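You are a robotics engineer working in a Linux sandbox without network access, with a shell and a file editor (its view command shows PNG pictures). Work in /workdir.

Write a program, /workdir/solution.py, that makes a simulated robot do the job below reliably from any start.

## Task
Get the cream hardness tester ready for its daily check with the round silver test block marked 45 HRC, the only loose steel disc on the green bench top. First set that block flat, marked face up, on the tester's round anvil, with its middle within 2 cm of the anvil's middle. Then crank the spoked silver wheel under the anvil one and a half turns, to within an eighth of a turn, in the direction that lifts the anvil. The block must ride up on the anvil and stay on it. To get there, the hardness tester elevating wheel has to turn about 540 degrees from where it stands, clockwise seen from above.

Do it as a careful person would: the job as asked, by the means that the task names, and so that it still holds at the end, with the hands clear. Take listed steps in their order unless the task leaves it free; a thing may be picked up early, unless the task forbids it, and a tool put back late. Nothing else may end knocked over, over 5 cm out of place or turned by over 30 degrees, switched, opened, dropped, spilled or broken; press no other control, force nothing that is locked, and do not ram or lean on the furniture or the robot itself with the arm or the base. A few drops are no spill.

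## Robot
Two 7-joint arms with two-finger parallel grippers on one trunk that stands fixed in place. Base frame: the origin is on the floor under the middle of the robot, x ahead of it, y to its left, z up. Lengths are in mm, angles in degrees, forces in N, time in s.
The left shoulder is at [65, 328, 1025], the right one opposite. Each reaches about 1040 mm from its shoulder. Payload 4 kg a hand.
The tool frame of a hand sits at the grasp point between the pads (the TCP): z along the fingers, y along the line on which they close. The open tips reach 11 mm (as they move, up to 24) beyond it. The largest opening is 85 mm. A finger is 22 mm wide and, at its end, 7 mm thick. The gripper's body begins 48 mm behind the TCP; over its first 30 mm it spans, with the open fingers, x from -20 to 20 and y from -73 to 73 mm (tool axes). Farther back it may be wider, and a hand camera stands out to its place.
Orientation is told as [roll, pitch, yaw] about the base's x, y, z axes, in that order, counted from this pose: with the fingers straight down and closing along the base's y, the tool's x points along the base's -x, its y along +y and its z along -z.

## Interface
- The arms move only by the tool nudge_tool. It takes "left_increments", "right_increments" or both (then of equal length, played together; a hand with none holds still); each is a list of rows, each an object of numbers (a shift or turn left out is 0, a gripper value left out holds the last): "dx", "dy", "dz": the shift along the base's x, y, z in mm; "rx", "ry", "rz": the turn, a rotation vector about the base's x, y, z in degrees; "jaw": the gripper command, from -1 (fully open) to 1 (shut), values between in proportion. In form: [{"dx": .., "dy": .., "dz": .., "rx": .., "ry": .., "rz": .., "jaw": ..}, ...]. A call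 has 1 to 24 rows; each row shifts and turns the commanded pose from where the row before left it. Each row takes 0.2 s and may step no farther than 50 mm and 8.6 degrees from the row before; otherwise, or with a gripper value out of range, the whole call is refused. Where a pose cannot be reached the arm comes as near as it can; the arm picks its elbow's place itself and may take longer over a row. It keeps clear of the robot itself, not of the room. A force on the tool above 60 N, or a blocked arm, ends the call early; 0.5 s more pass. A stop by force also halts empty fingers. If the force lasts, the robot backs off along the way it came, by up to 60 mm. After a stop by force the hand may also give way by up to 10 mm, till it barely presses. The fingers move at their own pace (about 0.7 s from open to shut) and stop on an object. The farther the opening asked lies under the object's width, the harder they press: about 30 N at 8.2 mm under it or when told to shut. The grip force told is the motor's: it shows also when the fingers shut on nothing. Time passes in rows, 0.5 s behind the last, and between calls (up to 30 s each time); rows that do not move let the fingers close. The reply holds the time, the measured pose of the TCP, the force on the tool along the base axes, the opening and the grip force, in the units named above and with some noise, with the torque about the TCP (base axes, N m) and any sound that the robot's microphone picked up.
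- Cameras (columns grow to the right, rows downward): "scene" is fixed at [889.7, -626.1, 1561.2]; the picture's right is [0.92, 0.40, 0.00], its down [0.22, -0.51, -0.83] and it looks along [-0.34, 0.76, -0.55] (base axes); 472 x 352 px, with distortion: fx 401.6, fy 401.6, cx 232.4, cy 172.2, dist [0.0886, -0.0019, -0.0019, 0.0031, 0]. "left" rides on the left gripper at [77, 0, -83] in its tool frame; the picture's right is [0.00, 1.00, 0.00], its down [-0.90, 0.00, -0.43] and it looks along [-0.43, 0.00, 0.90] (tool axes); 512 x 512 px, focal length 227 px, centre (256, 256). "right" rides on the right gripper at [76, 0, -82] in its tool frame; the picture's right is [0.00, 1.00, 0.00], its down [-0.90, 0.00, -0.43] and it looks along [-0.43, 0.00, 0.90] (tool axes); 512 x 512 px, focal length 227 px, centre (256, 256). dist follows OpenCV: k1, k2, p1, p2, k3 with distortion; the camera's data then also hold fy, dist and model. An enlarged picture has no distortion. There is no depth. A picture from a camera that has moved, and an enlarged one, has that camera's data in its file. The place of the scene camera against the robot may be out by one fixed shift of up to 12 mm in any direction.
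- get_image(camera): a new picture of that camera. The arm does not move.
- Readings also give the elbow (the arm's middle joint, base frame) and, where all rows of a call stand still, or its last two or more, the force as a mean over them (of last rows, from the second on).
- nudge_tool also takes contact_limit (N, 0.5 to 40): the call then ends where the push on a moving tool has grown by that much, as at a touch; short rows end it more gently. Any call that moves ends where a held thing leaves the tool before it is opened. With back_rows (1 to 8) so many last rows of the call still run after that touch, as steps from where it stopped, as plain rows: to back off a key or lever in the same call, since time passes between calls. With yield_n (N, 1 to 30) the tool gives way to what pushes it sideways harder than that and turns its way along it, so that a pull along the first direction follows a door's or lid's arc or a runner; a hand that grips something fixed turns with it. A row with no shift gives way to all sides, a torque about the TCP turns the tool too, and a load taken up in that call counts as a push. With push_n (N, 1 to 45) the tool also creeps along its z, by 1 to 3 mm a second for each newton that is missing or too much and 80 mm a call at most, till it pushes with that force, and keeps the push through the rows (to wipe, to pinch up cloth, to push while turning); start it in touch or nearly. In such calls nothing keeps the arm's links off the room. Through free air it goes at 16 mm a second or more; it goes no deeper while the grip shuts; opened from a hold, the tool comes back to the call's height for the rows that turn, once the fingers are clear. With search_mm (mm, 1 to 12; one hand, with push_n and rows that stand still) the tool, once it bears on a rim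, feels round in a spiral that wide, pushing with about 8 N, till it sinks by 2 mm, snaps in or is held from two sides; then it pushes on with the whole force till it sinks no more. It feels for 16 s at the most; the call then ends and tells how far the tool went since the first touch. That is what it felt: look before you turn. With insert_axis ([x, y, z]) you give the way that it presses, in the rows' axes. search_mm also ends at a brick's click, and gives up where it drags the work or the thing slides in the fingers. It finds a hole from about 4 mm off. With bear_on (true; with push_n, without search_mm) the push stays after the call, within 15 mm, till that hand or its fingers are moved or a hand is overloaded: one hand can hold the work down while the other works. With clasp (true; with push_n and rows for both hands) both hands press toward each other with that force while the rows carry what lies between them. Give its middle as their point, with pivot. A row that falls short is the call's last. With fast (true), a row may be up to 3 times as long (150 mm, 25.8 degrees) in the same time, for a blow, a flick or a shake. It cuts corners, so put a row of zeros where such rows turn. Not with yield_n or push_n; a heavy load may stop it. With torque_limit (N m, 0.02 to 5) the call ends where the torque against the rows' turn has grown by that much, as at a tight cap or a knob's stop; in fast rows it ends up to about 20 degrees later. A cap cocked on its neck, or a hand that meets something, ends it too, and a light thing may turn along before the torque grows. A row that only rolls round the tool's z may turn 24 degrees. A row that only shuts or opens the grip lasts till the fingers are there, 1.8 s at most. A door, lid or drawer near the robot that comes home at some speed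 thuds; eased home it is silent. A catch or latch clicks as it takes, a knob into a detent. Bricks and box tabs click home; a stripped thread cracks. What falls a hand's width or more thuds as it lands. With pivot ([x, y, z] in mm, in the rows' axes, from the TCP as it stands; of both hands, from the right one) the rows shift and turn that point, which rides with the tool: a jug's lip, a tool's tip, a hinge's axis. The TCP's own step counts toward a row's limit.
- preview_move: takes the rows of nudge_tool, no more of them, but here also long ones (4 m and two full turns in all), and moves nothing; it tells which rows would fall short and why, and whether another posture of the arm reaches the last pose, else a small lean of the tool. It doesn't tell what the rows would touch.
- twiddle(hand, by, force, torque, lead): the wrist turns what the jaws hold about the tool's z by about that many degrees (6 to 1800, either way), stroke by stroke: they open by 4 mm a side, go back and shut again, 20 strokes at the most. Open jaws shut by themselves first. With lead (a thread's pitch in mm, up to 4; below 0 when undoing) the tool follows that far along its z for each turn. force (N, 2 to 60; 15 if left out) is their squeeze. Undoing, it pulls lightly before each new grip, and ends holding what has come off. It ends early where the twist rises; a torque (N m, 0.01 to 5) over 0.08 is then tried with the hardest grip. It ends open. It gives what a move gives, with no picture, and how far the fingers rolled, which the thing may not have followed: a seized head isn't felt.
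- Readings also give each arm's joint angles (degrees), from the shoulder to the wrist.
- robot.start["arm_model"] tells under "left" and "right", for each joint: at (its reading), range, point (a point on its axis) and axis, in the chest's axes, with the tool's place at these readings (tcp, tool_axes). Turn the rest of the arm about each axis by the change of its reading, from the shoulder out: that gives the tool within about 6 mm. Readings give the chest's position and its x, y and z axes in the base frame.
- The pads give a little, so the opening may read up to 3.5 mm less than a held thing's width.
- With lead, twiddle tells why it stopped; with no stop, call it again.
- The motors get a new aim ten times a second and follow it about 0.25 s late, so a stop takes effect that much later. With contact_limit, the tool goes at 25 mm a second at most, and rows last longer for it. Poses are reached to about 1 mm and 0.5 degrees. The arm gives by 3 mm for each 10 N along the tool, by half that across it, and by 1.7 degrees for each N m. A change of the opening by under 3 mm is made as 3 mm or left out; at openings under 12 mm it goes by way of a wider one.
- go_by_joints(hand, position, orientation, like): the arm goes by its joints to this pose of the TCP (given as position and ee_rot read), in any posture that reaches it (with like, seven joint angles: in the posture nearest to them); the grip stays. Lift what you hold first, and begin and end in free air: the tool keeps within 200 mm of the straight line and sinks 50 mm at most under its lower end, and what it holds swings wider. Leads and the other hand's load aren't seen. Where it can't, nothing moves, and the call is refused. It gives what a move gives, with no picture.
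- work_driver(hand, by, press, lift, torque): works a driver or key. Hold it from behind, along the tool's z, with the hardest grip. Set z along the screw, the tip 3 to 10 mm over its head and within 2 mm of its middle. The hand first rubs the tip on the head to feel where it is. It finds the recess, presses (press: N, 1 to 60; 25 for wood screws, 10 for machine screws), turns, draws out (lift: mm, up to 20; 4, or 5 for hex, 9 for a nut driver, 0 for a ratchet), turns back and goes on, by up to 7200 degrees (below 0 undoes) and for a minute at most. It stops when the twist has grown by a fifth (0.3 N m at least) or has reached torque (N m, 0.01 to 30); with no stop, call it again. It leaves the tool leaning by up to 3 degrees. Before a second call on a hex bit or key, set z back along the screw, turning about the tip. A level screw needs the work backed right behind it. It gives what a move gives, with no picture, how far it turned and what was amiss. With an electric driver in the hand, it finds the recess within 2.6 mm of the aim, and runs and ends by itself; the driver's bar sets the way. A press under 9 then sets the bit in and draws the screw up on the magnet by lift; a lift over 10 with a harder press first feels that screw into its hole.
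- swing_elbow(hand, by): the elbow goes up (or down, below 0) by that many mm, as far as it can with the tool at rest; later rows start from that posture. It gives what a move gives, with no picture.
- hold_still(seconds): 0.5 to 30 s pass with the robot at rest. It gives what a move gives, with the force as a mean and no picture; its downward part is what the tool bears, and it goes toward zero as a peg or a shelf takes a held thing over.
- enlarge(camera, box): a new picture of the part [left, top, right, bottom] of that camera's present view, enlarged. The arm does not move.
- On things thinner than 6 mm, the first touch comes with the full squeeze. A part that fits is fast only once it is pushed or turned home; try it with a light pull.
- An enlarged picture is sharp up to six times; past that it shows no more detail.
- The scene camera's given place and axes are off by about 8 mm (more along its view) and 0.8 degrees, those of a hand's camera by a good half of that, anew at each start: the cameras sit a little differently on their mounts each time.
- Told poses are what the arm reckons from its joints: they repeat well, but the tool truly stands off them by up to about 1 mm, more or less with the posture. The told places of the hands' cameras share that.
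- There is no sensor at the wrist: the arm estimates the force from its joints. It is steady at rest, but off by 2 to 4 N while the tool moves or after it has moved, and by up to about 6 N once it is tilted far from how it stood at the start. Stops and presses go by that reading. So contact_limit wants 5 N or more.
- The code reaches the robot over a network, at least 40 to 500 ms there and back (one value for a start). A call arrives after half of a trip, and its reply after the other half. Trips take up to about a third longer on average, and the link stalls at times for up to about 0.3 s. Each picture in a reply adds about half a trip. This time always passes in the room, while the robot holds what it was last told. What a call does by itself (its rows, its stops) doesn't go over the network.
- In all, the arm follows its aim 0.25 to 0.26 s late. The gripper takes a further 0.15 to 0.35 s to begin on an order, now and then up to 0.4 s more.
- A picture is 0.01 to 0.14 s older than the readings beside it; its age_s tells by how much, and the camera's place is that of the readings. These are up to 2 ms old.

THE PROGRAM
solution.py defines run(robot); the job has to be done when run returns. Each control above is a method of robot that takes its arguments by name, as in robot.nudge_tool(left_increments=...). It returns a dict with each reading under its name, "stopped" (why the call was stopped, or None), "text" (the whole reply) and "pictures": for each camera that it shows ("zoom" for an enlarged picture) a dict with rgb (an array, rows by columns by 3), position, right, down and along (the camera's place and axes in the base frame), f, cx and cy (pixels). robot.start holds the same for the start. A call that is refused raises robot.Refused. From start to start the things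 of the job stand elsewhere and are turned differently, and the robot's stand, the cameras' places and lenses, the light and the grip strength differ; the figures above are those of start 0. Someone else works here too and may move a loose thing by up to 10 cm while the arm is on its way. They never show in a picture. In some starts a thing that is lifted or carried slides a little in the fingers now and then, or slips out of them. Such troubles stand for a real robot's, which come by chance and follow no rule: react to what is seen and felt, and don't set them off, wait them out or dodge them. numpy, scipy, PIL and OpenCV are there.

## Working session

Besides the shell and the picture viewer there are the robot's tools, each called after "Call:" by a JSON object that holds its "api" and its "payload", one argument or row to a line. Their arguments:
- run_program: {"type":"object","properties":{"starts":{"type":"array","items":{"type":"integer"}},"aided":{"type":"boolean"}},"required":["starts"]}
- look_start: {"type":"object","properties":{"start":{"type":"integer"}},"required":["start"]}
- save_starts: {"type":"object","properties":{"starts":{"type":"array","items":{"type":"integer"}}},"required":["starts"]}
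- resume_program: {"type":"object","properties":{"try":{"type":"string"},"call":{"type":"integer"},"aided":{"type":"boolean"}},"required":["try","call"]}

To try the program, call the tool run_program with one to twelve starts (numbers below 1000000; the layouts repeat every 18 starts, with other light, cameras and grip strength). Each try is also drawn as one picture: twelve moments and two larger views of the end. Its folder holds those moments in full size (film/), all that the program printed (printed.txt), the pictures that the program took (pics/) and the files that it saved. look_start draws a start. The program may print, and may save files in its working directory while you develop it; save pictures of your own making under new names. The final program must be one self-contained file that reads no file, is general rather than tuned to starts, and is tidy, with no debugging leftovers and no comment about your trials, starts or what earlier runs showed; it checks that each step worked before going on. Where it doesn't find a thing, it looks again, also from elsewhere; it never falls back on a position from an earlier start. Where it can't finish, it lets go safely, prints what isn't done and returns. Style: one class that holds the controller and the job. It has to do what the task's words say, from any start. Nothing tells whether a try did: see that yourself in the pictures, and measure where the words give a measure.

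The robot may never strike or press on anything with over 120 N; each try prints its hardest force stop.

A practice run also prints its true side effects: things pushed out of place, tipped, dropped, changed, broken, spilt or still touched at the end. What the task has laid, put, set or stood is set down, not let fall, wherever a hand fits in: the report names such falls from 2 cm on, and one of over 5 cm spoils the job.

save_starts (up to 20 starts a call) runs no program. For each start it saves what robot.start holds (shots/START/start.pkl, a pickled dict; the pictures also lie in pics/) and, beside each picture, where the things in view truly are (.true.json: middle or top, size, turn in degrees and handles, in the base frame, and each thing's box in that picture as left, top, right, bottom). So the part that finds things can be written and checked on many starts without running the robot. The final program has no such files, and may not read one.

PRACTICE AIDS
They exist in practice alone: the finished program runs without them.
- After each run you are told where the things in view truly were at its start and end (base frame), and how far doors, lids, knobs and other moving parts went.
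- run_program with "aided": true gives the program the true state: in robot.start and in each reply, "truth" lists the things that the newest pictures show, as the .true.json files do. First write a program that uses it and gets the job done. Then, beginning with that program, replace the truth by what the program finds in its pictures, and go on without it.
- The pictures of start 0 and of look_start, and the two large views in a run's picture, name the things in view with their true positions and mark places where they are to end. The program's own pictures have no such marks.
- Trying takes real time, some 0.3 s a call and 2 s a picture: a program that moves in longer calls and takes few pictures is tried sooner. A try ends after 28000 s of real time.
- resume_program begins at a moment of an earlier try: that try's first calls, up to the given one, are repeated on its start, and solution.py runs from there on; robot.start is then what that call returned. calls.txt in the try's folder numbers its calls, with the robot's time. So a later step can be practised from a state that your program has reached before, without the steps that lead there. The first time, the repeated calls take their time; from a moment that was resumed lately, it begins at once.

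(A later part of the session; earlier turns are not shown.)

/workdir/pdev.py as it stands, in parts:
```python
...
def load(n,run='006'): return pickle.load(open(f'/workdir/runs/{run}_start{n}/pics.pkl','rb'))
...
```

```bash
cd /workdir && cat -n final.py | sed -n 330,700p
```

```text
   330	        lines = pixels[:, None] + across[:, None] * normals[:, None]
   331	        bands = np.array([lines + shift * normals[:, None, ::-1] * [1, -1] for shift in range(-2, 3)])
   332	        tensor = [map_coordinates(view["tensor"][..., k], [bands[..., 1], bands[..., 0]], order=1) for k in range(3)]
   333	        energy = self.energy_across(np.stack(tensor, -1).mean(0), normals[:, None])
   334	        best = energy.argmax(1)
   335	        found = (best > 0) & (best < len(across) - 1) & (energy.max(1) > 6e-5)
   336	        return points[found], lines[np.arange(len(best)), best][found], normals[found]
   337	
   338	    # -------------------------------------------------------------- the tester
   339	
   340	    def take_posts(self):
   341	        self.swing("right", [560, -380, 1240], self.aim(45, 55), like=[127, -77, 22, 83, 77, 103, -3])
   342	        self.swing("left", [500, 100, 1200], self.aim(-10, 60), like=[40, -6, -5, 113, 60, 35, -75])
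   343	
   344	    def find_tester(self):
   345	        """Finds the anvil roughly, as a disc with the wheel's rim below it."""
   346	        floor = self.level_grid(np.array([500.0, -500.0, 0.0]), (800, 1100), 3)
   347	        heights = np.arange(980, 1240, 8)
   348	        for heading in (-10, 20, -35):
   349	            self.travel(self.position, self.aim(heading, 60))
   350	            scores = np.zeros((len(heights),) + floor.shape[:2])
   351	            for view in (self.look("left"), self.look("right")):
   352	                for layer, height in zip(scores, heights):
   353	                    for drop, radii in (0, [61]), (RIM_HEIGHT, [RIM_RADIUS - 7, RIM_RADIUS + 12]):
   354	                        layer += cv2.dilate(self.circles(view, floor + (height + drop) * UP, radii), None) / 2
   355	            if scores.max() > 0.7:
   356	                layers, rows, columns = np.nonzero(scores > 0.88 * scores.max())
   357	                return np.median(floor[rows, columns] + np.outer(heights[layers], UP), 0)
   358	        raise RuntimeError("the tester's anvil was not found")
   359	
   360	    def fit_tester(self, views, traces, guess):
   361	        """The anvil's place and the camera's mounting error that agree best with the traced edges."""
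   362	        def misfit(unknown):
   363	            gaps = [unknown[3:6] / 3, unknown[6:] / 0.3]
   364	            for view, (points, pixels, normals) in zip(views, traces):
   365	                expected = self.project(self.remounted(view, unknown[3:]), unknown[:3] + points)
   366	                gaps.append(((expected - pixels) * normals).sum(1) * np.linalg.norm(guess - view["position"]) / view["f"])
   367	            return np.concatenate(gaps)
   368	
   369	        fit = least_squares(misfit, np.r_[guess, np.zeros(6)], loss="soft_l1", f_scale=0.5).x
   370	        return fit[:3], fit[3:]
   371	
   372	    def measure_tester(self, guess):
   373	        """Measures the anvil's place, and how both cameras sit on their mounts, from close views."""
   374	        views, traces = [], []
   375	        for heading, tilt, roll, distance, height in TESTER_VIEWS:
   376	            self.travel(guess - distance * self.ahead(heading) + height * UP, self.aim(heading, tilt, roll))
   377	            view = self.look("left", guess - 10 * UP, 170)
   378	            origin, score = self.locate([view], self.tester_model, guess, (26, 26, 26), 2)
   379	            if score > 0.35:
   380	                views.append(view)
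   381	                traces.append(self.trace(view, origin))
   382	            if len(views) == 3:
   383	                break
   384	        else:
   385	            raise RuntimeError("the anvil could not be measured from close by")
   386	        anvil, mount = self.fit_tester(views, traces, guess)
   387	        traces = [self.trace(self.remounted(view, mount), anvil) for view in views]
   388	        self.anvil, self.mount["left"] = self.fit_tester(views, traces, anvil)
   389	
   390	        view = self.look("right", self.anvil - 40 * UP, 170)
   391	        seen, score = self.locate([view], self.tester_model, self.anvil, (20, 20, 20), 2)
   392	        if score > 0.25:
   393	            self.mount["right"][:3] = (self.anvil - seen) @ view["axes"]
   394	
   395	    # --------------------------------------------------------------- the block
   396	
   397	    def marked_face_up(self, views, block):
   398	        """Whether one of the views shows fine dark print on the block's top."""
   399	        grid = self.level_grid(block + [-28, -28, BLOCK_HEIGHT], (56, 56), 0.4)
   400	        face = np.linalg.norm((grid - block) * LEVEL, axis=-1) < 22
   401	        for view in views:
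   402	            tone = self.from_above(view, grid)[0].mean(-1)
   403	            ink = cv2.morphologyEx(tone, cv2.MORPH_BLACKHAT, np.ones((9, 9), np.uint8))
   404	            if (ink[face] > 0.2).mean() > 0.008:
   405	                return True
   406	        return False
   407	
   408	    def block_on_anvil(self, top):
   409	        """The middle of the block's underside if it stands on the anvil, and the views that tell."""
   410	        views = [self.look(hand, top + 15 * UP, 110) for hand in ("left", "right")]
   411	        block, score = self.locate(views, self.block_model, top, (63, 63, 0), 1.5)
   412	        return (block if score > 0.5 else None), views
   413	
   414	    def block_on_bench(self):
   415	        """The middle of the block's underside and a free heading to take it by, if it is in sight."""
   416	        grid = self.level_grid(self.anvil + [-450, -700, BENCH_HEIGHT + BLOCK_HEIGHT], (750, 1100), 2)
   417	        x, y, _ = np.moveaxis(grid - self.anvil, -1, 0)
   418	        from_tester = 2 * distance_transform_edt((x < -FOOT_FRONT) | (np.abs(y) > FOOT_HALF_WIDTH))
   419	        bare, scores = [], []
   420	        for view in (self.look("left"), self.look("right")):
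   421	            bare.append(self.like_colour(view, grid, (from_tester > 30) & (from_tester < 150)))
   422	            contrast = cv2.blur(1.0 * bare[-1], (45, 45)) - cv2.blur(1.0 * bare[-1], (15, 15))
   423	            scores.append(self.circles(view, grid, [27]) * (contrast > 0.15))
   424	        scores = np.max(scores, 0)
   425	        if scores.max() < 0.62:
   426	            return None, None
   427	        block = grid[np.unravel_index(scores.argmax(), scores.shape)] - BLOCK_HEIGHT * UP
   428	        things = self.things_on_bench(np.any(bare, 0)) & (from_tester > 30)
   429	        things &= np.linalg.norm((grid - block) * LEVEL, axis=-1) > 42
   430	        room = np.minimum(from_tester, 2 * distance_transform_edt(~things))
   431	        return block, self.free_heading(block, room, grid[0, 0])
   432	
   433	    @staticmethod
   434	    def things_on_bench(bare):
   435	        """The cells within the bench top's border that something covers."""
   436	        square = np.ones((6, 6), np.uint8)
   437	        patches = cv2.findContours(cv2.morphologyEx(bare.astype(np.uint8), cv2.MORPH_OPEN, square),
   438	                                   cv2.RETR_EXTERNAL, cv2.CHAIN_APPROX_SIMPLE)[0]
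   439	        bench = cv2.fillConvexPoly(np.zeros(bare.shape, np.uint8), cv2.convexHull(max(patches, key=cv2.contourArea)), 1)
   440	        covered = ~bare & (distance_transform_edt(bench) > 12)
   441	        return cv2.morphologyEx(covered.astype(np.uint8), cv2.MORPH_OPEN, square) > 0
   442	
   443	    def free_heading(self, block, room, corner):
   444	        """The heading in reach that keeps the hand's sweep well off all else, by a map of the free room."""
   445	        along = np.arange(20, -260, -10)
   446	        half_width = np.interp(-along, [0, 45, 80, 130], [52, 75, 75, 55])
   447	        toward = block - self.shoulder
   448	        natural = np.degrees(np.arctan2(toward[1], toward[0])) + 15
   449	        choices = []
   450	        for heading in natural + np.arange(-50, 71, 5):
   451	            forward, left = self.ahead(heading), self.ahead(heading + 90)
   452	            swept = np.concatenate([block + np.outer(along, forward) + np.outer(share * half_width, left)
   453	                                    for share in np.linspace(-1, 1, 7)])
   454	            clearance = map_coordinates(room, (swept - corner)[:, :2].T / 2, order=1, mode="nearest").min()
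   455	            if clearance > 2 and self.in_reach(block + GRASP_HEIGHT * UP, self.aim(heading, GRASP_TILT)):
   456	                choices.append((min(clearance, 25) - 0.2 * abs(heading - natural), heading))
   457	        return max(choices)[1] if choices else None
   458	
   459	    def go_to_lookout(self, side=0):
   460	        """Takes the left hand to where it sees the anvil and the bench: 0 in front, -1 right, 1 left."""
   461	        self.travel(self.anvil + [-360, -50 + 130 * side, 90], self.aim(-10 + 15 * side, 60))
   462	
   463	    def grasp(self, block, heading, stops):
   464	        """Closes in on the block by (back, up) stops, with a fresh look at each, and takes it.
   465	
   466	        Gives the way from the TCP to the middle of the block's underside, or None where it failed.
   467	        """
   468	        axes, forward, views = self.aim(heading, GRASP_TILT), self.ahead(heading), []
   469	        for back, up in stops:
   470	            guard = {"contact_limit": 12} if views else {}
   471	            if not self.move(block - back * forward + (GRASP_HEIGHT + up) * UP, axes, **guard):
   472	                return None
   473	            views.append(self.look("left", block + 20 * UP, 100))
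   474	            block, score = self.locate(views[-1:], self.block_model, block, (18, 18, 0), 1)
   475	            if score < 0.55:
   476	                return None
   477	        if not self.move(block + GRASP_HEIGHT * UP, axes, step=15, contact_limit=12):
   478	            return None
   479	        self.grip(SHUT)
   480	        views.append(self.look("left", block + 20 * UP, 100))
   481	        held, score = self.locate(views[-1:], self.block_model, block, (20, 20, 0), 1)
   482	        if not self.holds_block() or score < 0.45 or np.linalg.norm((held - self.position) * LEVEL) > 8:
   483	            return None
   484	        if not self.marked_face_up(views, held):
   485	            raise RuntimeError("the block's marked face is not on top")
   486	        return self.axes.T @ (held - self.position)
   487	
   488	    def carry(self, hold):
   489	        """Carries the block low to the tester's front, up, and down onto the near part of the anvil."""
   490	        axes, forward = self.aim(PLACE_HEADING, GRASP_TILT), self.ahead(PLACE_HEADING)
   491	        centre = self.anvil - axes @ hold
   492	        lifted = self.position + 45 * UP
   493	        path = [(lifted, self.axes)]
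   494	        depth = lifted[0] - (self.anvil[0] - CLEAR_OF_WHEEL + 10)
   495	        if depth > 0:
   496	            path.append((lifted - depth / self.axes[0, 2] * self.axes[:, 2] * LEVEL, self.axes))
   497	        front = centre - CLEAR_OF_WHEEL * forward
   498	        path.append((front * LEVEL + lifted[2] * UP, axes))
   499	        over_wheel = [(front + 17 * UP, axes), (centre - CLEAR_OF_INDENTER * forward + 17 * UP, axes)]
   500	        if self.follow(path, step=35) and self.holds_block() and self.follow(over_wheel):
   501	            return self.holds_block() and self.touch_down(28, 1.5)
   502	        if self.holds_block() and self.position[2] > self.anvil[2] + RIM_HEIGHT:
   503	            self.move(front * LEVEL + self.position[2] * UP, contact_limit=15)
   504	        return False
   505	
   506	    def centre_on_anvil(self, hold):
   507	        """Moves the held block, which stands on the anvil, to its middle and sets it down."""
   508	        hover = (self.position[2] + 5) * UP
   509	        middle = (self.anvil - self.axes @ hold) * LEVEL
   510	        path = [(self.position * LEVEL + hover, self.axes), (middle + hover, self.axes)]
   511	        if self.follow(path, contact_limit=20) and self.touch_down(14, 1):
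   512	            self.grip(OPEN)
   513	
   514	    def set_block(self):
   515	        side, misses = 0, 0
   516	        for _ in range(ATTEMPTS):
   517	            self.go_to_lookout(side)
   518	            block, views = self.block_on_anvil(self.anvil)
   519	            if block is not None:
   520	                if np.linalg.norm(block - self.anvil) < CENTRED and self.marked_face_up(views, block):
   521	                    return
   522	                hold = self.grasp(block, PLACE_HEADING, [(170, 30), (75, 5)])
   523	            else:
   524	                block, heading = self.block_on_bench()
   525	                if heading is None:
   526	                    misses += 1
   527	                    if misses > 4:
   528	                        raise RuntimeError("the block is not in sight" if block is None else "the hand cannot get at the block")
   529	                    side = (0, -1, 1)[misses % 3]
   530	                    continue
   531	                hold = self.grasp(block, heading, [(110, 100), (75, 20)])
   532	                if hold is not None and not self.carry(hold):
   533	                    hold = None
   534	            if hold is not None:
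   535	                self.centre_on_anvil(hold)
   536	            self.let_go()
   537	            side, misses = 0, 0
   538	        raise RuntimeError("the block did not stay in the hand long enough")
   539	
   540	    # --------------------------------------------------------------- the wheel
   541	
   542	    def read_wheel(self, lowest, highest):
   543	        """The handle's bearing, looked for between two bearings, and the score of the fit."""
   544	        views = [self.look(hand, self.anvil - 100 * UP, 150) for hand in ("left", "right")]
   545	        bearings = np.arange(lowest, highest)
   546	        scores = [np.mean([self.match(view, self.wheel_model(view, self.anvil, bearing), self.anvil[None])
   547	                           for view in views]) for bearing in bearings]
   548	        scores = np.convolve(scores, np.ones(5) / 5, "same")
   549	        return bearings[scores.argmax()], scores.max()
   550	
   551	    def rim_pose(self, bearing, standoff=0):
   552	        axes = self.aim(-bearing, RIM_TILT, 90)
   553	        point = self.anvil + (RIM_RADIUS + standoff) * self.outward(bearing) + RIM_HEIGHT * UP
   554	        return point - 8 * axes[:, 2], axes
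   555	
   556	    def rim_arc(self, first, last, standoff=0):
   557	        bearings = np.linspace(first, last, int(abs(last - first) / 4) + 2)
   558	        return [self.rim_pose(bearing, standoff) for bearing in bearings[1:]]
   559	
   560	    @staticmethod
   561	    def free_bearing(handle):
   562	        """The first bearing at which the rim can be pinched clear of the spokes and the handle."""
   563	        for bearing in range(FIRST_BEARING, LAST_BEARING):
   564	            from_handle = abs((bearing - handle + 180) % 360 - 180)
   565	            if from_handle >= 28 and abs(from_handle - 120) >= 20:
   566	                return bearing
   567	
   568	    def stroke(self, first, last):
   569	        """Pinches the rim at one bearing and takes it round to another; gives where the hand let go."""
   570	        bearing = first
   571	        if self.move(*self.rim_pose(first), step=15, contact_limit=12) and 15 < self.grip(SHUT) < 30:
   572	            self.follow(self.rim_arc(first, last), contact_limit=25)
   573	            offset = self.position - self.anvil
   574	            bearing = np.degrees(np.arctan2(offset[1], -offset[0]))
   575	        self.grip(AJAR)
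   576	        self.travel(*self.rim_pose(bearing, RIM_STANDOFF))
   577	        return bearing
   578	
   579	    def crank(self):
   580	        self.grip(AJAR)
   581	        start, score = self.read_wheel(-180, 180)
   582	        handle, bearing, idle = start, 0, 0
   583	        self.travel(*self.rim_pose(bearing, RIM_STANDOFF + 30))
   584	        for _ in range(STROKES):
   585	            remaining = start + TURN - handle
   586	            if remaining < TURN_TOLERANCE:
   587	                return handle - start
   588	            first = self.free_bearing(handle)
   589	            last = min(first + remaining + 4, LAST_BEARING)
   590	            if not self.follow(self.rim_arc(bearing, first, RIM_STANDOFF)):
   591	                self.travel(*self.rim_pose(first, RIM_STANDOFF))
   592	            bearing = self.stroke(first, last)
   593	            seen, score = self.read_wheel(handle - 15, handle + bearing - first + 25)
   594	            idle = idle + 1 if seen - handle < 4 else 0
   595	            if idle == 3:
   596	                raise RuntimeError(f"the wheel does not turn on after {seen - start:.0f} degrees")
   597	            handle = seen
   598	        raise RuntimeError(f"the wheel turned by only {handle - start:.0f} degrees")
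   599	
   600	    # ----------------------------------------------------------------- the job
   601	
   602	    def check_block(self):
   603	        """Makes sure that the block has ridden up on the anvil; gives its distance from the middle."""
   604	        top = self.anvil + ANVIL_RISE * UP
   605	        for side in (0, -1, 1):
   606	            self.go_to_lookout(side)
   607	            block, views = self.block_on_anvil(top)
   608	            if block is not None and np.linalg.norm(block - top) < 20 and self.marked_face_up(views, block):
   609	                return np.linalg.norm(block - top)
   610	        raise RuntimeError("the block is not seen face up in the middle of the raised anvil")
   611	
   612	    def run(self):
   613	        steps = ["setting the block on the anvil", "cranking the wheel", "the last check of the block"]
   614	        jaw = OPEN
   615	        try:
   616	            self.take_posts()
   617	            self.measure_tester(self.find_tester())
   618	            self.set_block()
   619	            steps, jaw = steps[1:], AJAR
   620	            turned = self.crank()
   621	            steps = steps[1:]
   622	            self.travel(*self.rim_pose(0, RIM_STANDOFF + 100))
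   623	            self.grip(OPEN)
   624	            distance = self.check_block()
   625	            print(f"Done: the block stands {distance:.0f} mm from the anvil's middle; the wheel turned {turned:.0f} degrees.")
   626	        except (RuntimeError, self.robot.Refused) as trouble:
   627	            self.let_go(jaw)
   628	            print(f"Not done: {', '.join(steps)}. Reason: {trouble}.")
   629	
   630	
   631	def run(robot):
   632	    TesterJob(robot).run()
```

```bash
cd /workdir && cat debug_tail.py; echo ------; cat sim.py; echo ------; cat sim4.py; echo -----; cat kin2.py; echo -----; cat kin3.py; echo ----; cat lg.sh jj.sh
```

```text
# ---- development wrapper (not part of the final program)
import pickle as _pickle
class Debug(TesterJob):
    def __init__(self, robot):
        super().__init__(robot); self.fh = open('log.txt', 'w'); self.views = []; self.ctx = []; self.true = {}
    def log(self, *a):
        print('%6.1f' % self.state['time'], *a, file=self.fh, flush=True)
    def note(self, r):
        for t in r.get('truth') or []:
            if t['name'] == 'test block' and t['centre'][2] > 800: self.true['block'] = t['centre'] + [t.get('tilt')]
            if 'wheel' in t['name']: self.true['wheel'] = t['now']
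            if t['name'] == 'hardness tester anvil' and 'top' in t: self.true['anvil'] = t['top']
    def send(self, rows, **o):
        ok = super().send(rows, **o); s = self.state; self.note(s)
        self.log('  send', len(rows), o, s['left_position'], 'F', s['left_ft_force'], 'gap', s['left_finger_gap'], s['left_grasp_force'], 'J', np.round(s['left_joint angles']).astype(int).tolist(), 'E', np.round(s['left_elbow']).astype(int).tolist(), (s['stopped'] or '')[:90])
        return ok
    def look(self, hand, point=None, radius=None):
        r = self.robot; keep = {}
        class Spy:
            start = r.start
            def get_image(_, **k): keep['r'] = r.get_image(**k); return keep['r']
            def enlarge(_, **k): keep['r'] = r.enlarge(**k); return keep['r']
        self.robot = Spy()
        try: v = super().look(hand, point, radius)
        finally: self.robot = r
        self.note(keep['r']); p = dict(list(keep['r']['pictures'].values())[0])
        p['rgb'] = cv2.imencode('.png', p['rgb'])[1]
        self.views.append(dict(pic=p, hand=hand, ctx=list(self.ctx), mount=self.mount[hand].copy(), anvil=self.anvil, true=dict(self.true), point=point, tcp=self.position, time=self.state['time']))
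        return v
def _wrap(name):
    def f(self, *a, **k):
        self.ctx.append(name)
        try: out = getattr(TesterJob, name)(self, *a, **k)
        finally: self.ctx.pop()
        def short(o):
            if isinstance(o, tuple): return '(' + ', '.join(short(x) for x in o) + ')'
            if isinstance(o, (list, dict)): return '..'
            return str(np.round(o, 2)) if isinstance(o, (float, np.ndarray, np.floating)) else str(o)
        self.log(name, '->', short(out), self.true if name in ('read_wheel', 'block_on_anvil', 'block_on_bench', 'grasp', 'carry') else '', (short(self.anvil), short(self.mount['left']), short(self.mount['right']), self.true) if name == 'measure_tester' else '')
        return out
    setattr(Debug, name, f)
for _n in 'find_tester measure_tester locate marked_face_up block_on_anvil block_on_bench grasp carry centre_on_anvil let_go read_wheel stroke crank set_block'.split():
    if hasattr(TesterJob, _n): _wrap(_n)
def run(robot):
    job = Debug(robot)
    try: job.run()
    finally: _pickle.dump(job.views, open('views.pkl', 'wb'))
------
from kin3 import *
class Arm:
    def __init__(s,q): s.q=np.array(q,float); s.log={}; s.phase=''
    def rec(s):
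        p,R,Jm,P=fk(s.q); sv=np.linalg.svd(Jm*np.array([3,3,3,1,1,1])[:,None],compute_uv=False)[-1]
        lim=np.minimum(s.q-LO,HI-s.q); sing=min(np.hypot(s.q[5],abs(s.q[4])-90),np.hypot(s.q[1],abs(s.q[2])-90))
        s.log.setdefault(s.phase,[]).append(np.r_[s.q,swivel(s.q),sing,lim.min(),P[3]])
    def go(s,p,R,phase=None,n=None):
        if phase: s.phase=phase
        p0,R0,_,_=fk(s.q); n=n or int(max(np.linalg.norm(p-p0)/25,np.degrees(Rot.from_matrix(R@R0.T).magnitude())/5))+1
        for q in line(s.q,p,R,n): s.q=q; s.rec()
    def elbow(s,sw):
        p,R,_,_=fk(s.q)
        for t in np.linspace(swivel(s.q),sw,4)[1:]: s.q=ik(p,R,t,s.q)[0]; s.rec()
def report(logs):
    for k in logs[0]:
        Q=np.concatenate([l[k] for l in logs if k in l]); print('%-8s'%k,' '.join('%4.0f..%-4.0f'%(a,b) for a,b in zip(Q.min(0)[:8],Q.max(0)[:8])),'sing %.0f lim %.0f Ey<%.0f Ez>%.0f'%(Q[:,8].min(),Q[:,9].min(),Q[:,11].max(),Q[:,12].min()))
LOOK=lambda A:(A+[-360,-50,90],aim(-10,60))
if __name__=='__main__':
  for sw,b0,b1 in[(60,-25,45),(75,-25,45),(85,-20,48),(75,-20,46)]:
    logs=[]
    for A in AN:
        a=Arm(ik(*LOOK(A),45)[0]); a.go(*rim(A,0,100),'to rim'); a.elbow(sw)
        for first in(28,b0,b0+10,b0):
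            a.phase='back'
            for b in np.linspace(b1,first,10)[(first==28)*9:]: a.go(*rim(A,b,70))
            a.go(*rim(A,first),'stroke')
            for b in np.linspace(first,b1,14): a.go(*rim(A,b))
            a.go(*rim(A,b1,70),'out'); a.elbow(sw+5)
        logs.append(a.log)
    print(sw,b0,b1); report(logs)
------
from sim import *
import sys
def job(sw,ph,LOOK,nat0):
  logs=[]
  for A in AN:
    a=Arm(ik(np.array([500,100,1200.]),aim(-10,60),sw)[0]); print(a.q.round()) if A is AN[0] else 0
    for i,(h,t,r,d,z) in enumerate([(22,82,0,250,20),(0,75,90,180,60),(-25,82,0,250,20)]):
        a.go(A-d*ahead(h)+z*UP,aim(h,t,r),'cal%d'%i); a.elbow(sw)
    a.go(*LOOK(A),'look'); a.elbow(sw); q0=a.q.copy()
    for x,y in[(-185,-150),(-114,-200),(-185,-300),(-190,0),(-150,100),(-280,-200),(-250,0)]:
        K=A+[x,y,-238]; nat=np.degrees(np.arctan2(K[1]-328,K[0]-65))+nat0; J.state={'chest position':[0,0,1025]}
        hs=[h for h in nat+np.array([0,5,-5,10,-10,15,-15,20,-20,25,-25,30,-30,35,-35]) if J.in_reach(K,aim(h,68)) and J.in_reach(K-100*ahead(h)+50*UP,aim(h,68))]
        if not hs: print('none',A,x,y); continue
        h=hs[0]; R=aim(h,68); a.q=q0.copy()
        a.go(K-110*ahead(h)+100*UP,R,'pre'); a.elbow(sw); a.go(K-75*ahead(h)+20*UP,R,'pick'); a.go(K,R); q1=a.q.copy()
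        a.go(K-93*ahead(h)+49*UP,R,'slip'); a.elbow(sw); a.go(*LOOK(A)); a.q=q1; R=aim(ph,68)
        a.go(A-190*ahead(ph)-193*UP,R,'low'); a.go(A-190*ahead(ph)+39*UP,R,'rise'); a.go(A+22*UP,R,'place'); a.go(A+26*UP-93*ahead(ph),R); a.elbow(sw); a.go(*LOOK(A),'look2')
    a.elbow(sw); a.go(*rim(A,10,100),'to rim'); a.elbow(90); b=10; a.phase='rim'
    for first in(28,-20,5,-20):
        for x in np.linspace(b,first,8): a.go(*rim(A,x,70))
        a.go(*rim(A,first))
        for b in np.linspace(first,42,14): a.go(*rim(A,b))
        a.go(*rim(A,42,70)); a.elbow(90)
    a.phase='home'; a.go(*rim(A,10,130)); a.elbow(sw); a.go(*LOOK(A))
    logs.append(a.log)
  print(sw,ph); report(logs)
L=lambda A:(A+[-320,-60,50],aim(-10,62))
job(55,-5,L,8); job(65,-8,L,5)
-----
import numpy as np, pickle, re, glob
from scipy.spatial.transform import Rotation as Rot
np.set_printoptions(precision=1,suppress=True,linewidth=200)
S=pickle.load(open('/workdir/shots/0/start.pkl','rb')); m=S['arm_model']['left']; C=np.array(S['chest position'])
AT=np.array(m['at']); PT=np.array(m['point']); AX=np.array(m['axis']); AX/=np.linalg.norm(AX,axis=1,keepdims=True); LO,HI=np.array(m['range']).T
def fk(q):
    R=np.eye(3); t=np.zeros(3); P=[];A=[]
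    Qs=Rot.from_rotvec(AX*np.radians(q-AT)[:,None]).as_matrix()
    for p,ax,Q in zip(PT,AX,Qs):
        P.append(R@p+t+C); A.append(R@ax); t=t+R@(p-Q@p); R=R@Q
    p=R@np.array(m['tcp'])+t+C; P=np.array(P); A=np.array(A)
    return p,R@np.array(m['tool_axes']).T,np.vstack([np.cross(A,p-P).T/1000,A.T]),P
def swivel(q):
    P=fk(q)[3]; u=P[5]-P[1]; u/=np.linalg.norm(u); e=P[3]-P[1]; e-=u*(e@u); up=np.array([0,0,1.])-u*u[2]; up/=np.linalg.norm(up); left=np.cross(up,u)
    return np.degrees(np.arctan2(e@left,e@up))
def step(q,p,R,W=np.ones(7)):
    for _ in range(6):
        a,b,J,_=fk(q); e=np.r_[(p-a)/1000,Rot.from_matrix(R@b.T).as_rotvec()]
        if np.abs(e).max()<1e-4: break
        q=q+np.degrees(W*(J.T@np.linalg.solve((J*W)@J.T+1e-6*np.eye(6),e)))
    return q
def line(q,p1,R1,n=20,W=np.ones(7)):
    p0,R0,_,_=fk(q); w=Rot.from_matrix(R1@R0.T).as_rotvec(); out=[]
    for t in np.linspace(0,1,n+1)[1:]:
        q=step(q,p0+(p1-p0)*t,Rot.from_rotvec(w*t).as_matrix()@R0,W); out.append(q)
    return np.array(out)
def joints(run):
    return [np.array(eval(re.search(r'J (\[[^]]*\])',l).group(1)),float) for l in open(f'/workdir/runs/{run}/log.txt') if ' send ' in l]
if __name__=='__main__':
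    for run in ['011_start22','011_start0']:
        Q=joints(run)[:26]
        for a,b in zip(Q,Q[1:]):
            if np.abs(a-b).max()<4: continue
            p,R,_,_=fk(b); q=line(a,p,R)[-1]
            print('%s sw %.0f -> %.0f pred %.0f'%(b.astype(int),swivel(a),swivel(b),swivel(q)),q.round().astype(int))
-----
from kin2 import *
from scipy.optimize import least_squares
import final; from final import *
J=TesterJob.__new__(TesterJob); aim=J.aim; ahead=J.ahead
def ik(p,R,sw,seed=None):
    seed=np.array([-15,55,-60,95,140,50,-100.]) if seed is None else seed
    def f(q):
        a,b,_,_=fk(q); return np.r_[a-p,Rot.from_matrix(b@R.T).as_rotvec()*300,3*(swivel(q)-sw)]
    r=least_squares(f,seed); return r.x,np.linalg.norm(r.fun)
AN=[np.array([x,y,1110.]) for x,y in [(830,50),(830,150),(930,50),(930,150)]]
def rim(A,b,s=0):
    J.anvil=A; return J.rim_pose(b,s)
if __name__=='__main__':
    ph={
     'lookout':lambda A:[(A+[-360,-50,90],aim(-10,60))],
     'cal30':lambda A:[(A-250*ahead(30)+20*UP,aim(30,82))],
     'cal0':lambda A:[(A-180*ahead(0)+60*UP,aim(0,75,90))],
     'cal-30':lambda A:[(A-250*ahead(-30)+20*UP,aim(-30,82))],
     'pick':lambda A:[(A+[x,y,-238]-b*ahead(h),aim(h,68)) for x,y in[(-185,-150),(-130,-220),(-185,-300),(-190,50)] for h in [np.degrees(np.arctan2(A[1]+y-328,A[0]+x-65))+15] for b in(0,110)],
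     'place-15':lambda A:[(A+22*UP-b*ahead(-15),aim(-15,68)) for b in(0,190)],
     'place0':lambda A:[(A+22*UP-b*ahead(0),aim(0,68)) for b in(0,190)],
     'rim':lambda A:[rim(A,b,s) for b in(-25,0,20,45) for s in(0,70)]}
    for k,f in ph.items():
        for sw in (45,65,85):
            Q=[];E=[]
            for A in AN:
                for p,R in f(A):
                    q,e=ik(p,R,sw,np.array([-15,55,-60,95,140,50,-100.+90*(k in('rim','cal0'))]))
                    if e<2: Q.append(q); E.append(fk(q)[3][3])
            Q=np.array(Q); E=np.array(E); print('%-8s'%k,sw,len(Q),' '.join('%4.0f..%-4.0f'%(a,b) for a,b in zip(Q.min(0),Q.max(0))),'E y<%.0f z>%.0f'%(E[:,1].max(),E[:,2].min()))
----
#!/bin/bash
sed -e "s/{'contact_limit': \([0-9]*\)}/cl\1/" -e 's/stopped in row//' -e 's/(left hand): the force on the tool changed.*/CONTACT/' -e 's/(left hand): the held thing left.*/SLIP/' -e "s/'anvil': \[[^]]*\], //" -e 's/ J \[[^]]*\] E \[[^]]*\]//' -e 's/  */ /g' runs/$1/log.txt
#!/bin/bash
grep ' send ' runs/$1/log.txt | sed -e "s/{'contact_limit': \([0-9]*\)}/cl\1/" -e 's/F \[[^]]*\] gap [0-9.]* [0-9.]*//' -e 's/stopped in.*/STOP/' -e 's/  */ /g' -e 's/,//g' -e 's/\.[0-9]//g' -e 's/ send//'
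```

```bash
cd /workdir && ls shots | head -50; ls shots/0 shots/0/pics; python3 - <<'E'
import json,glob,pickle,numpy as np
for s in range(18):
    d={}
    for f in glob.glob(f'shots/{s}/pics/*.true.json'):
        j=json.load(open(f)); j=j if isinstance(j,list) else j.get('things',j)
        for t in j: d.setdefault(t['name'],t)
    if s==0:
        for k,v in d.items(): print(k,v)
    a=d.get('hardness tester anvil',{}); b=d.get('test block',{})
    A=np.array(a.get('top',a.get('centre',[0,0,0]))); B=np.array(b.get('centre',[0,0,0]))
    print(s,A,(B-A).round(),[(k,(np.array(v.get('centre',v.get('top')))-A).round().tolist()) for k,v in d.items() if 'tester' not in k and k!='test block' and ('centre' in v or 'top' in v)])
E
```

```text
0
1
10
11
12
13
14
15
16
17
2
3
4
5
6
7
8
9
shots/0:
pics
start.pkl

shots/0/pics:
000_left.json
000_left.png
000_left.true.json
000_right.json
000_right.png
000_right.true.json
000_scene.json
000_scene.png
000_scene.true.json
test block {'name': 'test block', 'centre': [739.0, -117.0, 868.0], 'size': [56.0, 55.0, 36.0], 'yaw': -43.0, 'tilt': 0, 'foot_top_z': [850.0, 886.0], 'box': [255, 292, 284, 326]}
hardness tester anvil {'name': 'hardness tester anvil', 'top': [880.0, 150.0, 1110.0], 'size': [88.0, 88.0], 'yaw': -90.0}
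hardness tester elevating wheel {'name': 'hardness tester elevating wheel', 'centre': [875.0, 150.0, 991.0], 'handles': [[782.0, 150.0, 1042.0]], 'moves': 'turns', 'axis': [0.0, 0.0, -1.0], 'pivot': [880.0, 150.0, 950.0], 'now': -0.0, 'shut_open': [0.0, 720.0], 'box': [321, 160, 427, 240]}
0 [ 880.  150. 1110.] [-141. -267. -242.] []
1 [ 880.  150. 1110.] [-114. -203. -242.] []
2 [ 880.  100. 1110.] [-159. -204. -242.] []
3 [ 880.  150. 1110.] [-136. -268. -242.] []
4 [ 880.   50. 1110.] [-133. -220. -242.] []
5 [ 880.  100. 1110.] [-146. -301. -242.] []
6 [ 930.  100. 1110.] [-169. -251. -242.] []
7 [ 880.  100. 1110.] [-181. -145. -242.] []
8 [ 880.  100. 1110.] [-145. -178. -242.] []
9 [ 930.  100. 1110.] [-176. -284. -242.] []
10 [ 880.  150. 1110.] [-130. -258. -242.] []
11 [ 880.  100. 1110.] [-174. -304. -242.] []
12 [ 880.  150. 1110.] [-126. -274. -242.] []
13 [ 880.   50. 1110.] [-156. -153. -242.] []
14 [ 880.  100. 1110.] [-185. -170. -242.] []
15 [ 830.  150. 1110.] [-178. -179. -242.] []
16 [ 930.  150. 1110.] [-160. -210. -242.] []
17 [ 930.  100. 1110.] [-173. -228. -242.] []
```

View /workdir/start0/pics/000_scene.png

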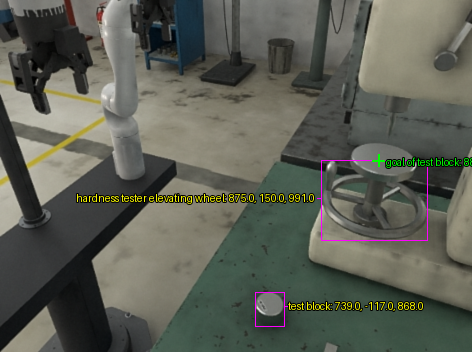

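```bash
cd /workdir && ls runs | tail -20; ls runs/011_start22; ./jj.sh 011_start22 | sed -n 1,60p
```

```text
006_start9
007_start4
007_start5
008_start3
008_start4
008_start5
009_start0
009_start5
010_start0
010_start5
011_start0
011_start13
011_start14
011_start15
011_start16
011_start17
011_start19
011_start20
011_start21
011_start22
calls.txt
film
film.png
log.txt
pics
printed.txt
solution.py
views.pkl
 20 1 {} [500 99 1199] J [35 -6 -9 112 59 34 -74] E [24 362 1443] 
 26 9 {} [654 -67 1136] J [58 54 -4 52 85 88 -107] E [248 44 1270] 
 32 20 {} [692 58 1175] J [39 22 1 98 104 38 -30] E [185 234 1415] 
 38 18 {} [655 183 1136] J [-52 55 -89 121 161 34 -110] E [260 607 1271] 
 43 8 {} [519 0 1199] J [-3 19 -76 99 82 63 -90] E [190 346 1425] 
 49 10 {} [640 -127 971] J [17 56 -53 100 136 63 -120] E [391 235 1267] 
 54 3 cl12 [675 -142 891] J [20 66 -49 93 144 63 -123] E [423 208 1199] 
 58 9 cl12 [745 -170 872] J [21 72 -47 76 144 52 -117] E [434 193 1160] 
 61 1 {} [745 -170 872] J [21 72 -47 76 144 52 -117] E [434 193 1160] 
 66 18 {} [696 100 917] J [-10 57 -50 116 157 61 -132] E [404 395 1258] 
 70 13 {} [838 61 1149] J [-1 42 -43 73 98 26 -78] E [336 342 1342] 
 73 19 cl6 [838 61 1135] J [-1 42 -42 75 102 26 -83] E [340 341 1339] STOP
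 76 3 cl20 [878 50 1139] J [2 48 -43 64 93 26 -70] E [368 328 1312] 
 79 14 cl6 [878 50 1138] J [2 48 -42 64 94 26 -70] E [368 327 1312] STOP
 81 1 {} [878 50 1136] J [2 48 -42 64 94 26 -71] E [368 327 1312] 
 83 1 {} [878 50 1136] J [2 48 -42 64 94 26 -71] E [368 327 1312] 
 85 6 {} [789 74 1141] J [-4 36 -42 86 110 25 -95] E [300 352 1370] 
 88 10 {} [518 0 1200] J [10 11 -54 99 73 53 -87] E [135 325 1439] 
 90 1 {} [518 0 1199] J [10 11 -54 99 73 53 -87] E [135 325 1439] 
 96 17 {} [673 50 992] J [16 40 -36 105 115 56 -37] E [318 263 1351] 
 99 9 {} [724 132 994] J [-23 44 -50 107 163 21 -42] E [322 448 1333] 
 103 8 cl12 [785 99 993] J [-15 49 -46 93 152 16 -30] E [360 419 1307] 
 105 1 {} [786 99 997] J [-15 49 -46 93 152 16 -31] E [359 420 1307] 
 107 5 cl25 [804 123 997] J [-25 57 -53 81 152 -10 -11] E [373 487 1259] 
 109 1 {} [804 124 997] J [-25 57 -53 81 152 -10 -11] E [372 486 1260] 
 111 3 {} [752 175 987] J [-36 55 -58 92 152 -8 -6] E [333 539 1268] 
 116 18 {} [719 -23 993] J [29 64 -52 60 109 91 -18] E [392 154 1214] 
 120 8 cl12 [783 6 993] J [26 66 -51 53 110 84 -12] E [409 172 1200] 
 122 1 {} [784 6 994] J [26 66 -51 53 110 84 -11] E [408 171 1200] 
 128 18 cl25 [799 117 995] J [-22 54 -46 81 134 -13 4] E [369 466 1276] 
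 130 1 {} [799 118 995] J [-22 54 -47 81 134 -13 4] E [369 466 1275] 
 132 3 {} [749 169 991] J [-36 55 -61 96 131 2 10] E [331 537 1272] 
 138 15 {} [711 -2 994] J [19 64 -64 75 118 92 -19] E [417 214 1215] 
 142 8 cl12 [778 17 993] J [17 66 -62 66 119 85 -12] E [428 225 1200] 
 143 1 {} [778 18 995] J [17 66 -62 66 120 85 -13] E [428 225 1200] 
 149 16 cl25 [803 122 995] J [-18 51 -35 80 113 -20 18] E [366 435 1294] 
 151 1 {} [803 122 995] J [-18 51 -35 80 113 -21 17] E [366 435 1293] 
 153 3 {} [751 174 990] J [-30 48 -45 94 106 -13 34] E [324 491 1310] 
 159 18 {} [720 -23 993] J [25 72 -72 60 126 102 -12] E [425 170 1159] 
 163 8 cl12 [783 6 993] J [22 74 -72 53 129 94 -6] E [437 188 1148] 
 165 1 {} [784 6 996] J [22 74 -72 53 129 94 -6] E [436 188 1150] 
 171 18 cl25 [799 118 996] J [-31 73 -83 80 75 23 87] E [397 549 1152] 
 173 1 {} [799 118 996] J [-31 73 -83 80 75 23 87] E [396 549 1152] 
 175 3 {} [749 169 986] J [-33 51 -53 96 74 -6 64] E [328 511 1294] 
 176 1 cl15 [746 164 994] J [-33 51 -55 96 75 -4 64] E [326 515 1293] 
 182 14 {} [709 4 993] J [82 75 91 83 -53 32 65] E [128 -73 1125] 
 187 8 cl12 [777 24 995] J [72 75 89 74 -53 32 65] E [197 -55 1126] 
 188 1 {} [777 23 995] J [72 76 89 74 -53 32 65] E [196 -56 1124] 
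 194 16 cl25 [799 118 995] J [-29 64 -67 80 38 13 113] E [383 521 1216] 
 196 1 {} [798 118 995] J [-29 64 -68 80 38 14 113] E [383 522 1214] 
 198 3 {} [750 170 990] J [-34 52 -57 97 34 -3 105] E [328 522 1286] 
 200 1 cl15 [744 164 992] J [-35 53 -58 97 36 -3 105] E [327 525 1284] 
 206 17 {} [720 -23 993] J [54 54 12 62 -119 -60 165] E [265 55 1269] 
 210 8 cl12 [783 5 994] J [47 58 11 55 -119 -57 171] E [306 73 1250] 
 211 1 {} [783 6 996] J [47 57 11 55 -118 -57 170] E [305 73 1251] 
 217 18 cl25 [802 120 996] J [-28 61 -63 81 24 9 123] E [379 511 1231] 
 220 1 {} [801 120 996] J [-28 61 -63 81 24 8 122] E [379 511 1231] 
 221 3 {} [751 172 989] J [-37 57 -63 94 25 4 122] E [333 548 1260] 
 226 14 {} [705 23 994] J [43 41 0 90 -89 -45 148] E [264 145 1343] 
 230 8 cl12 [775 34 993] J [38 46 1 80 -91 -40 155] E [303 149 1317] 
```

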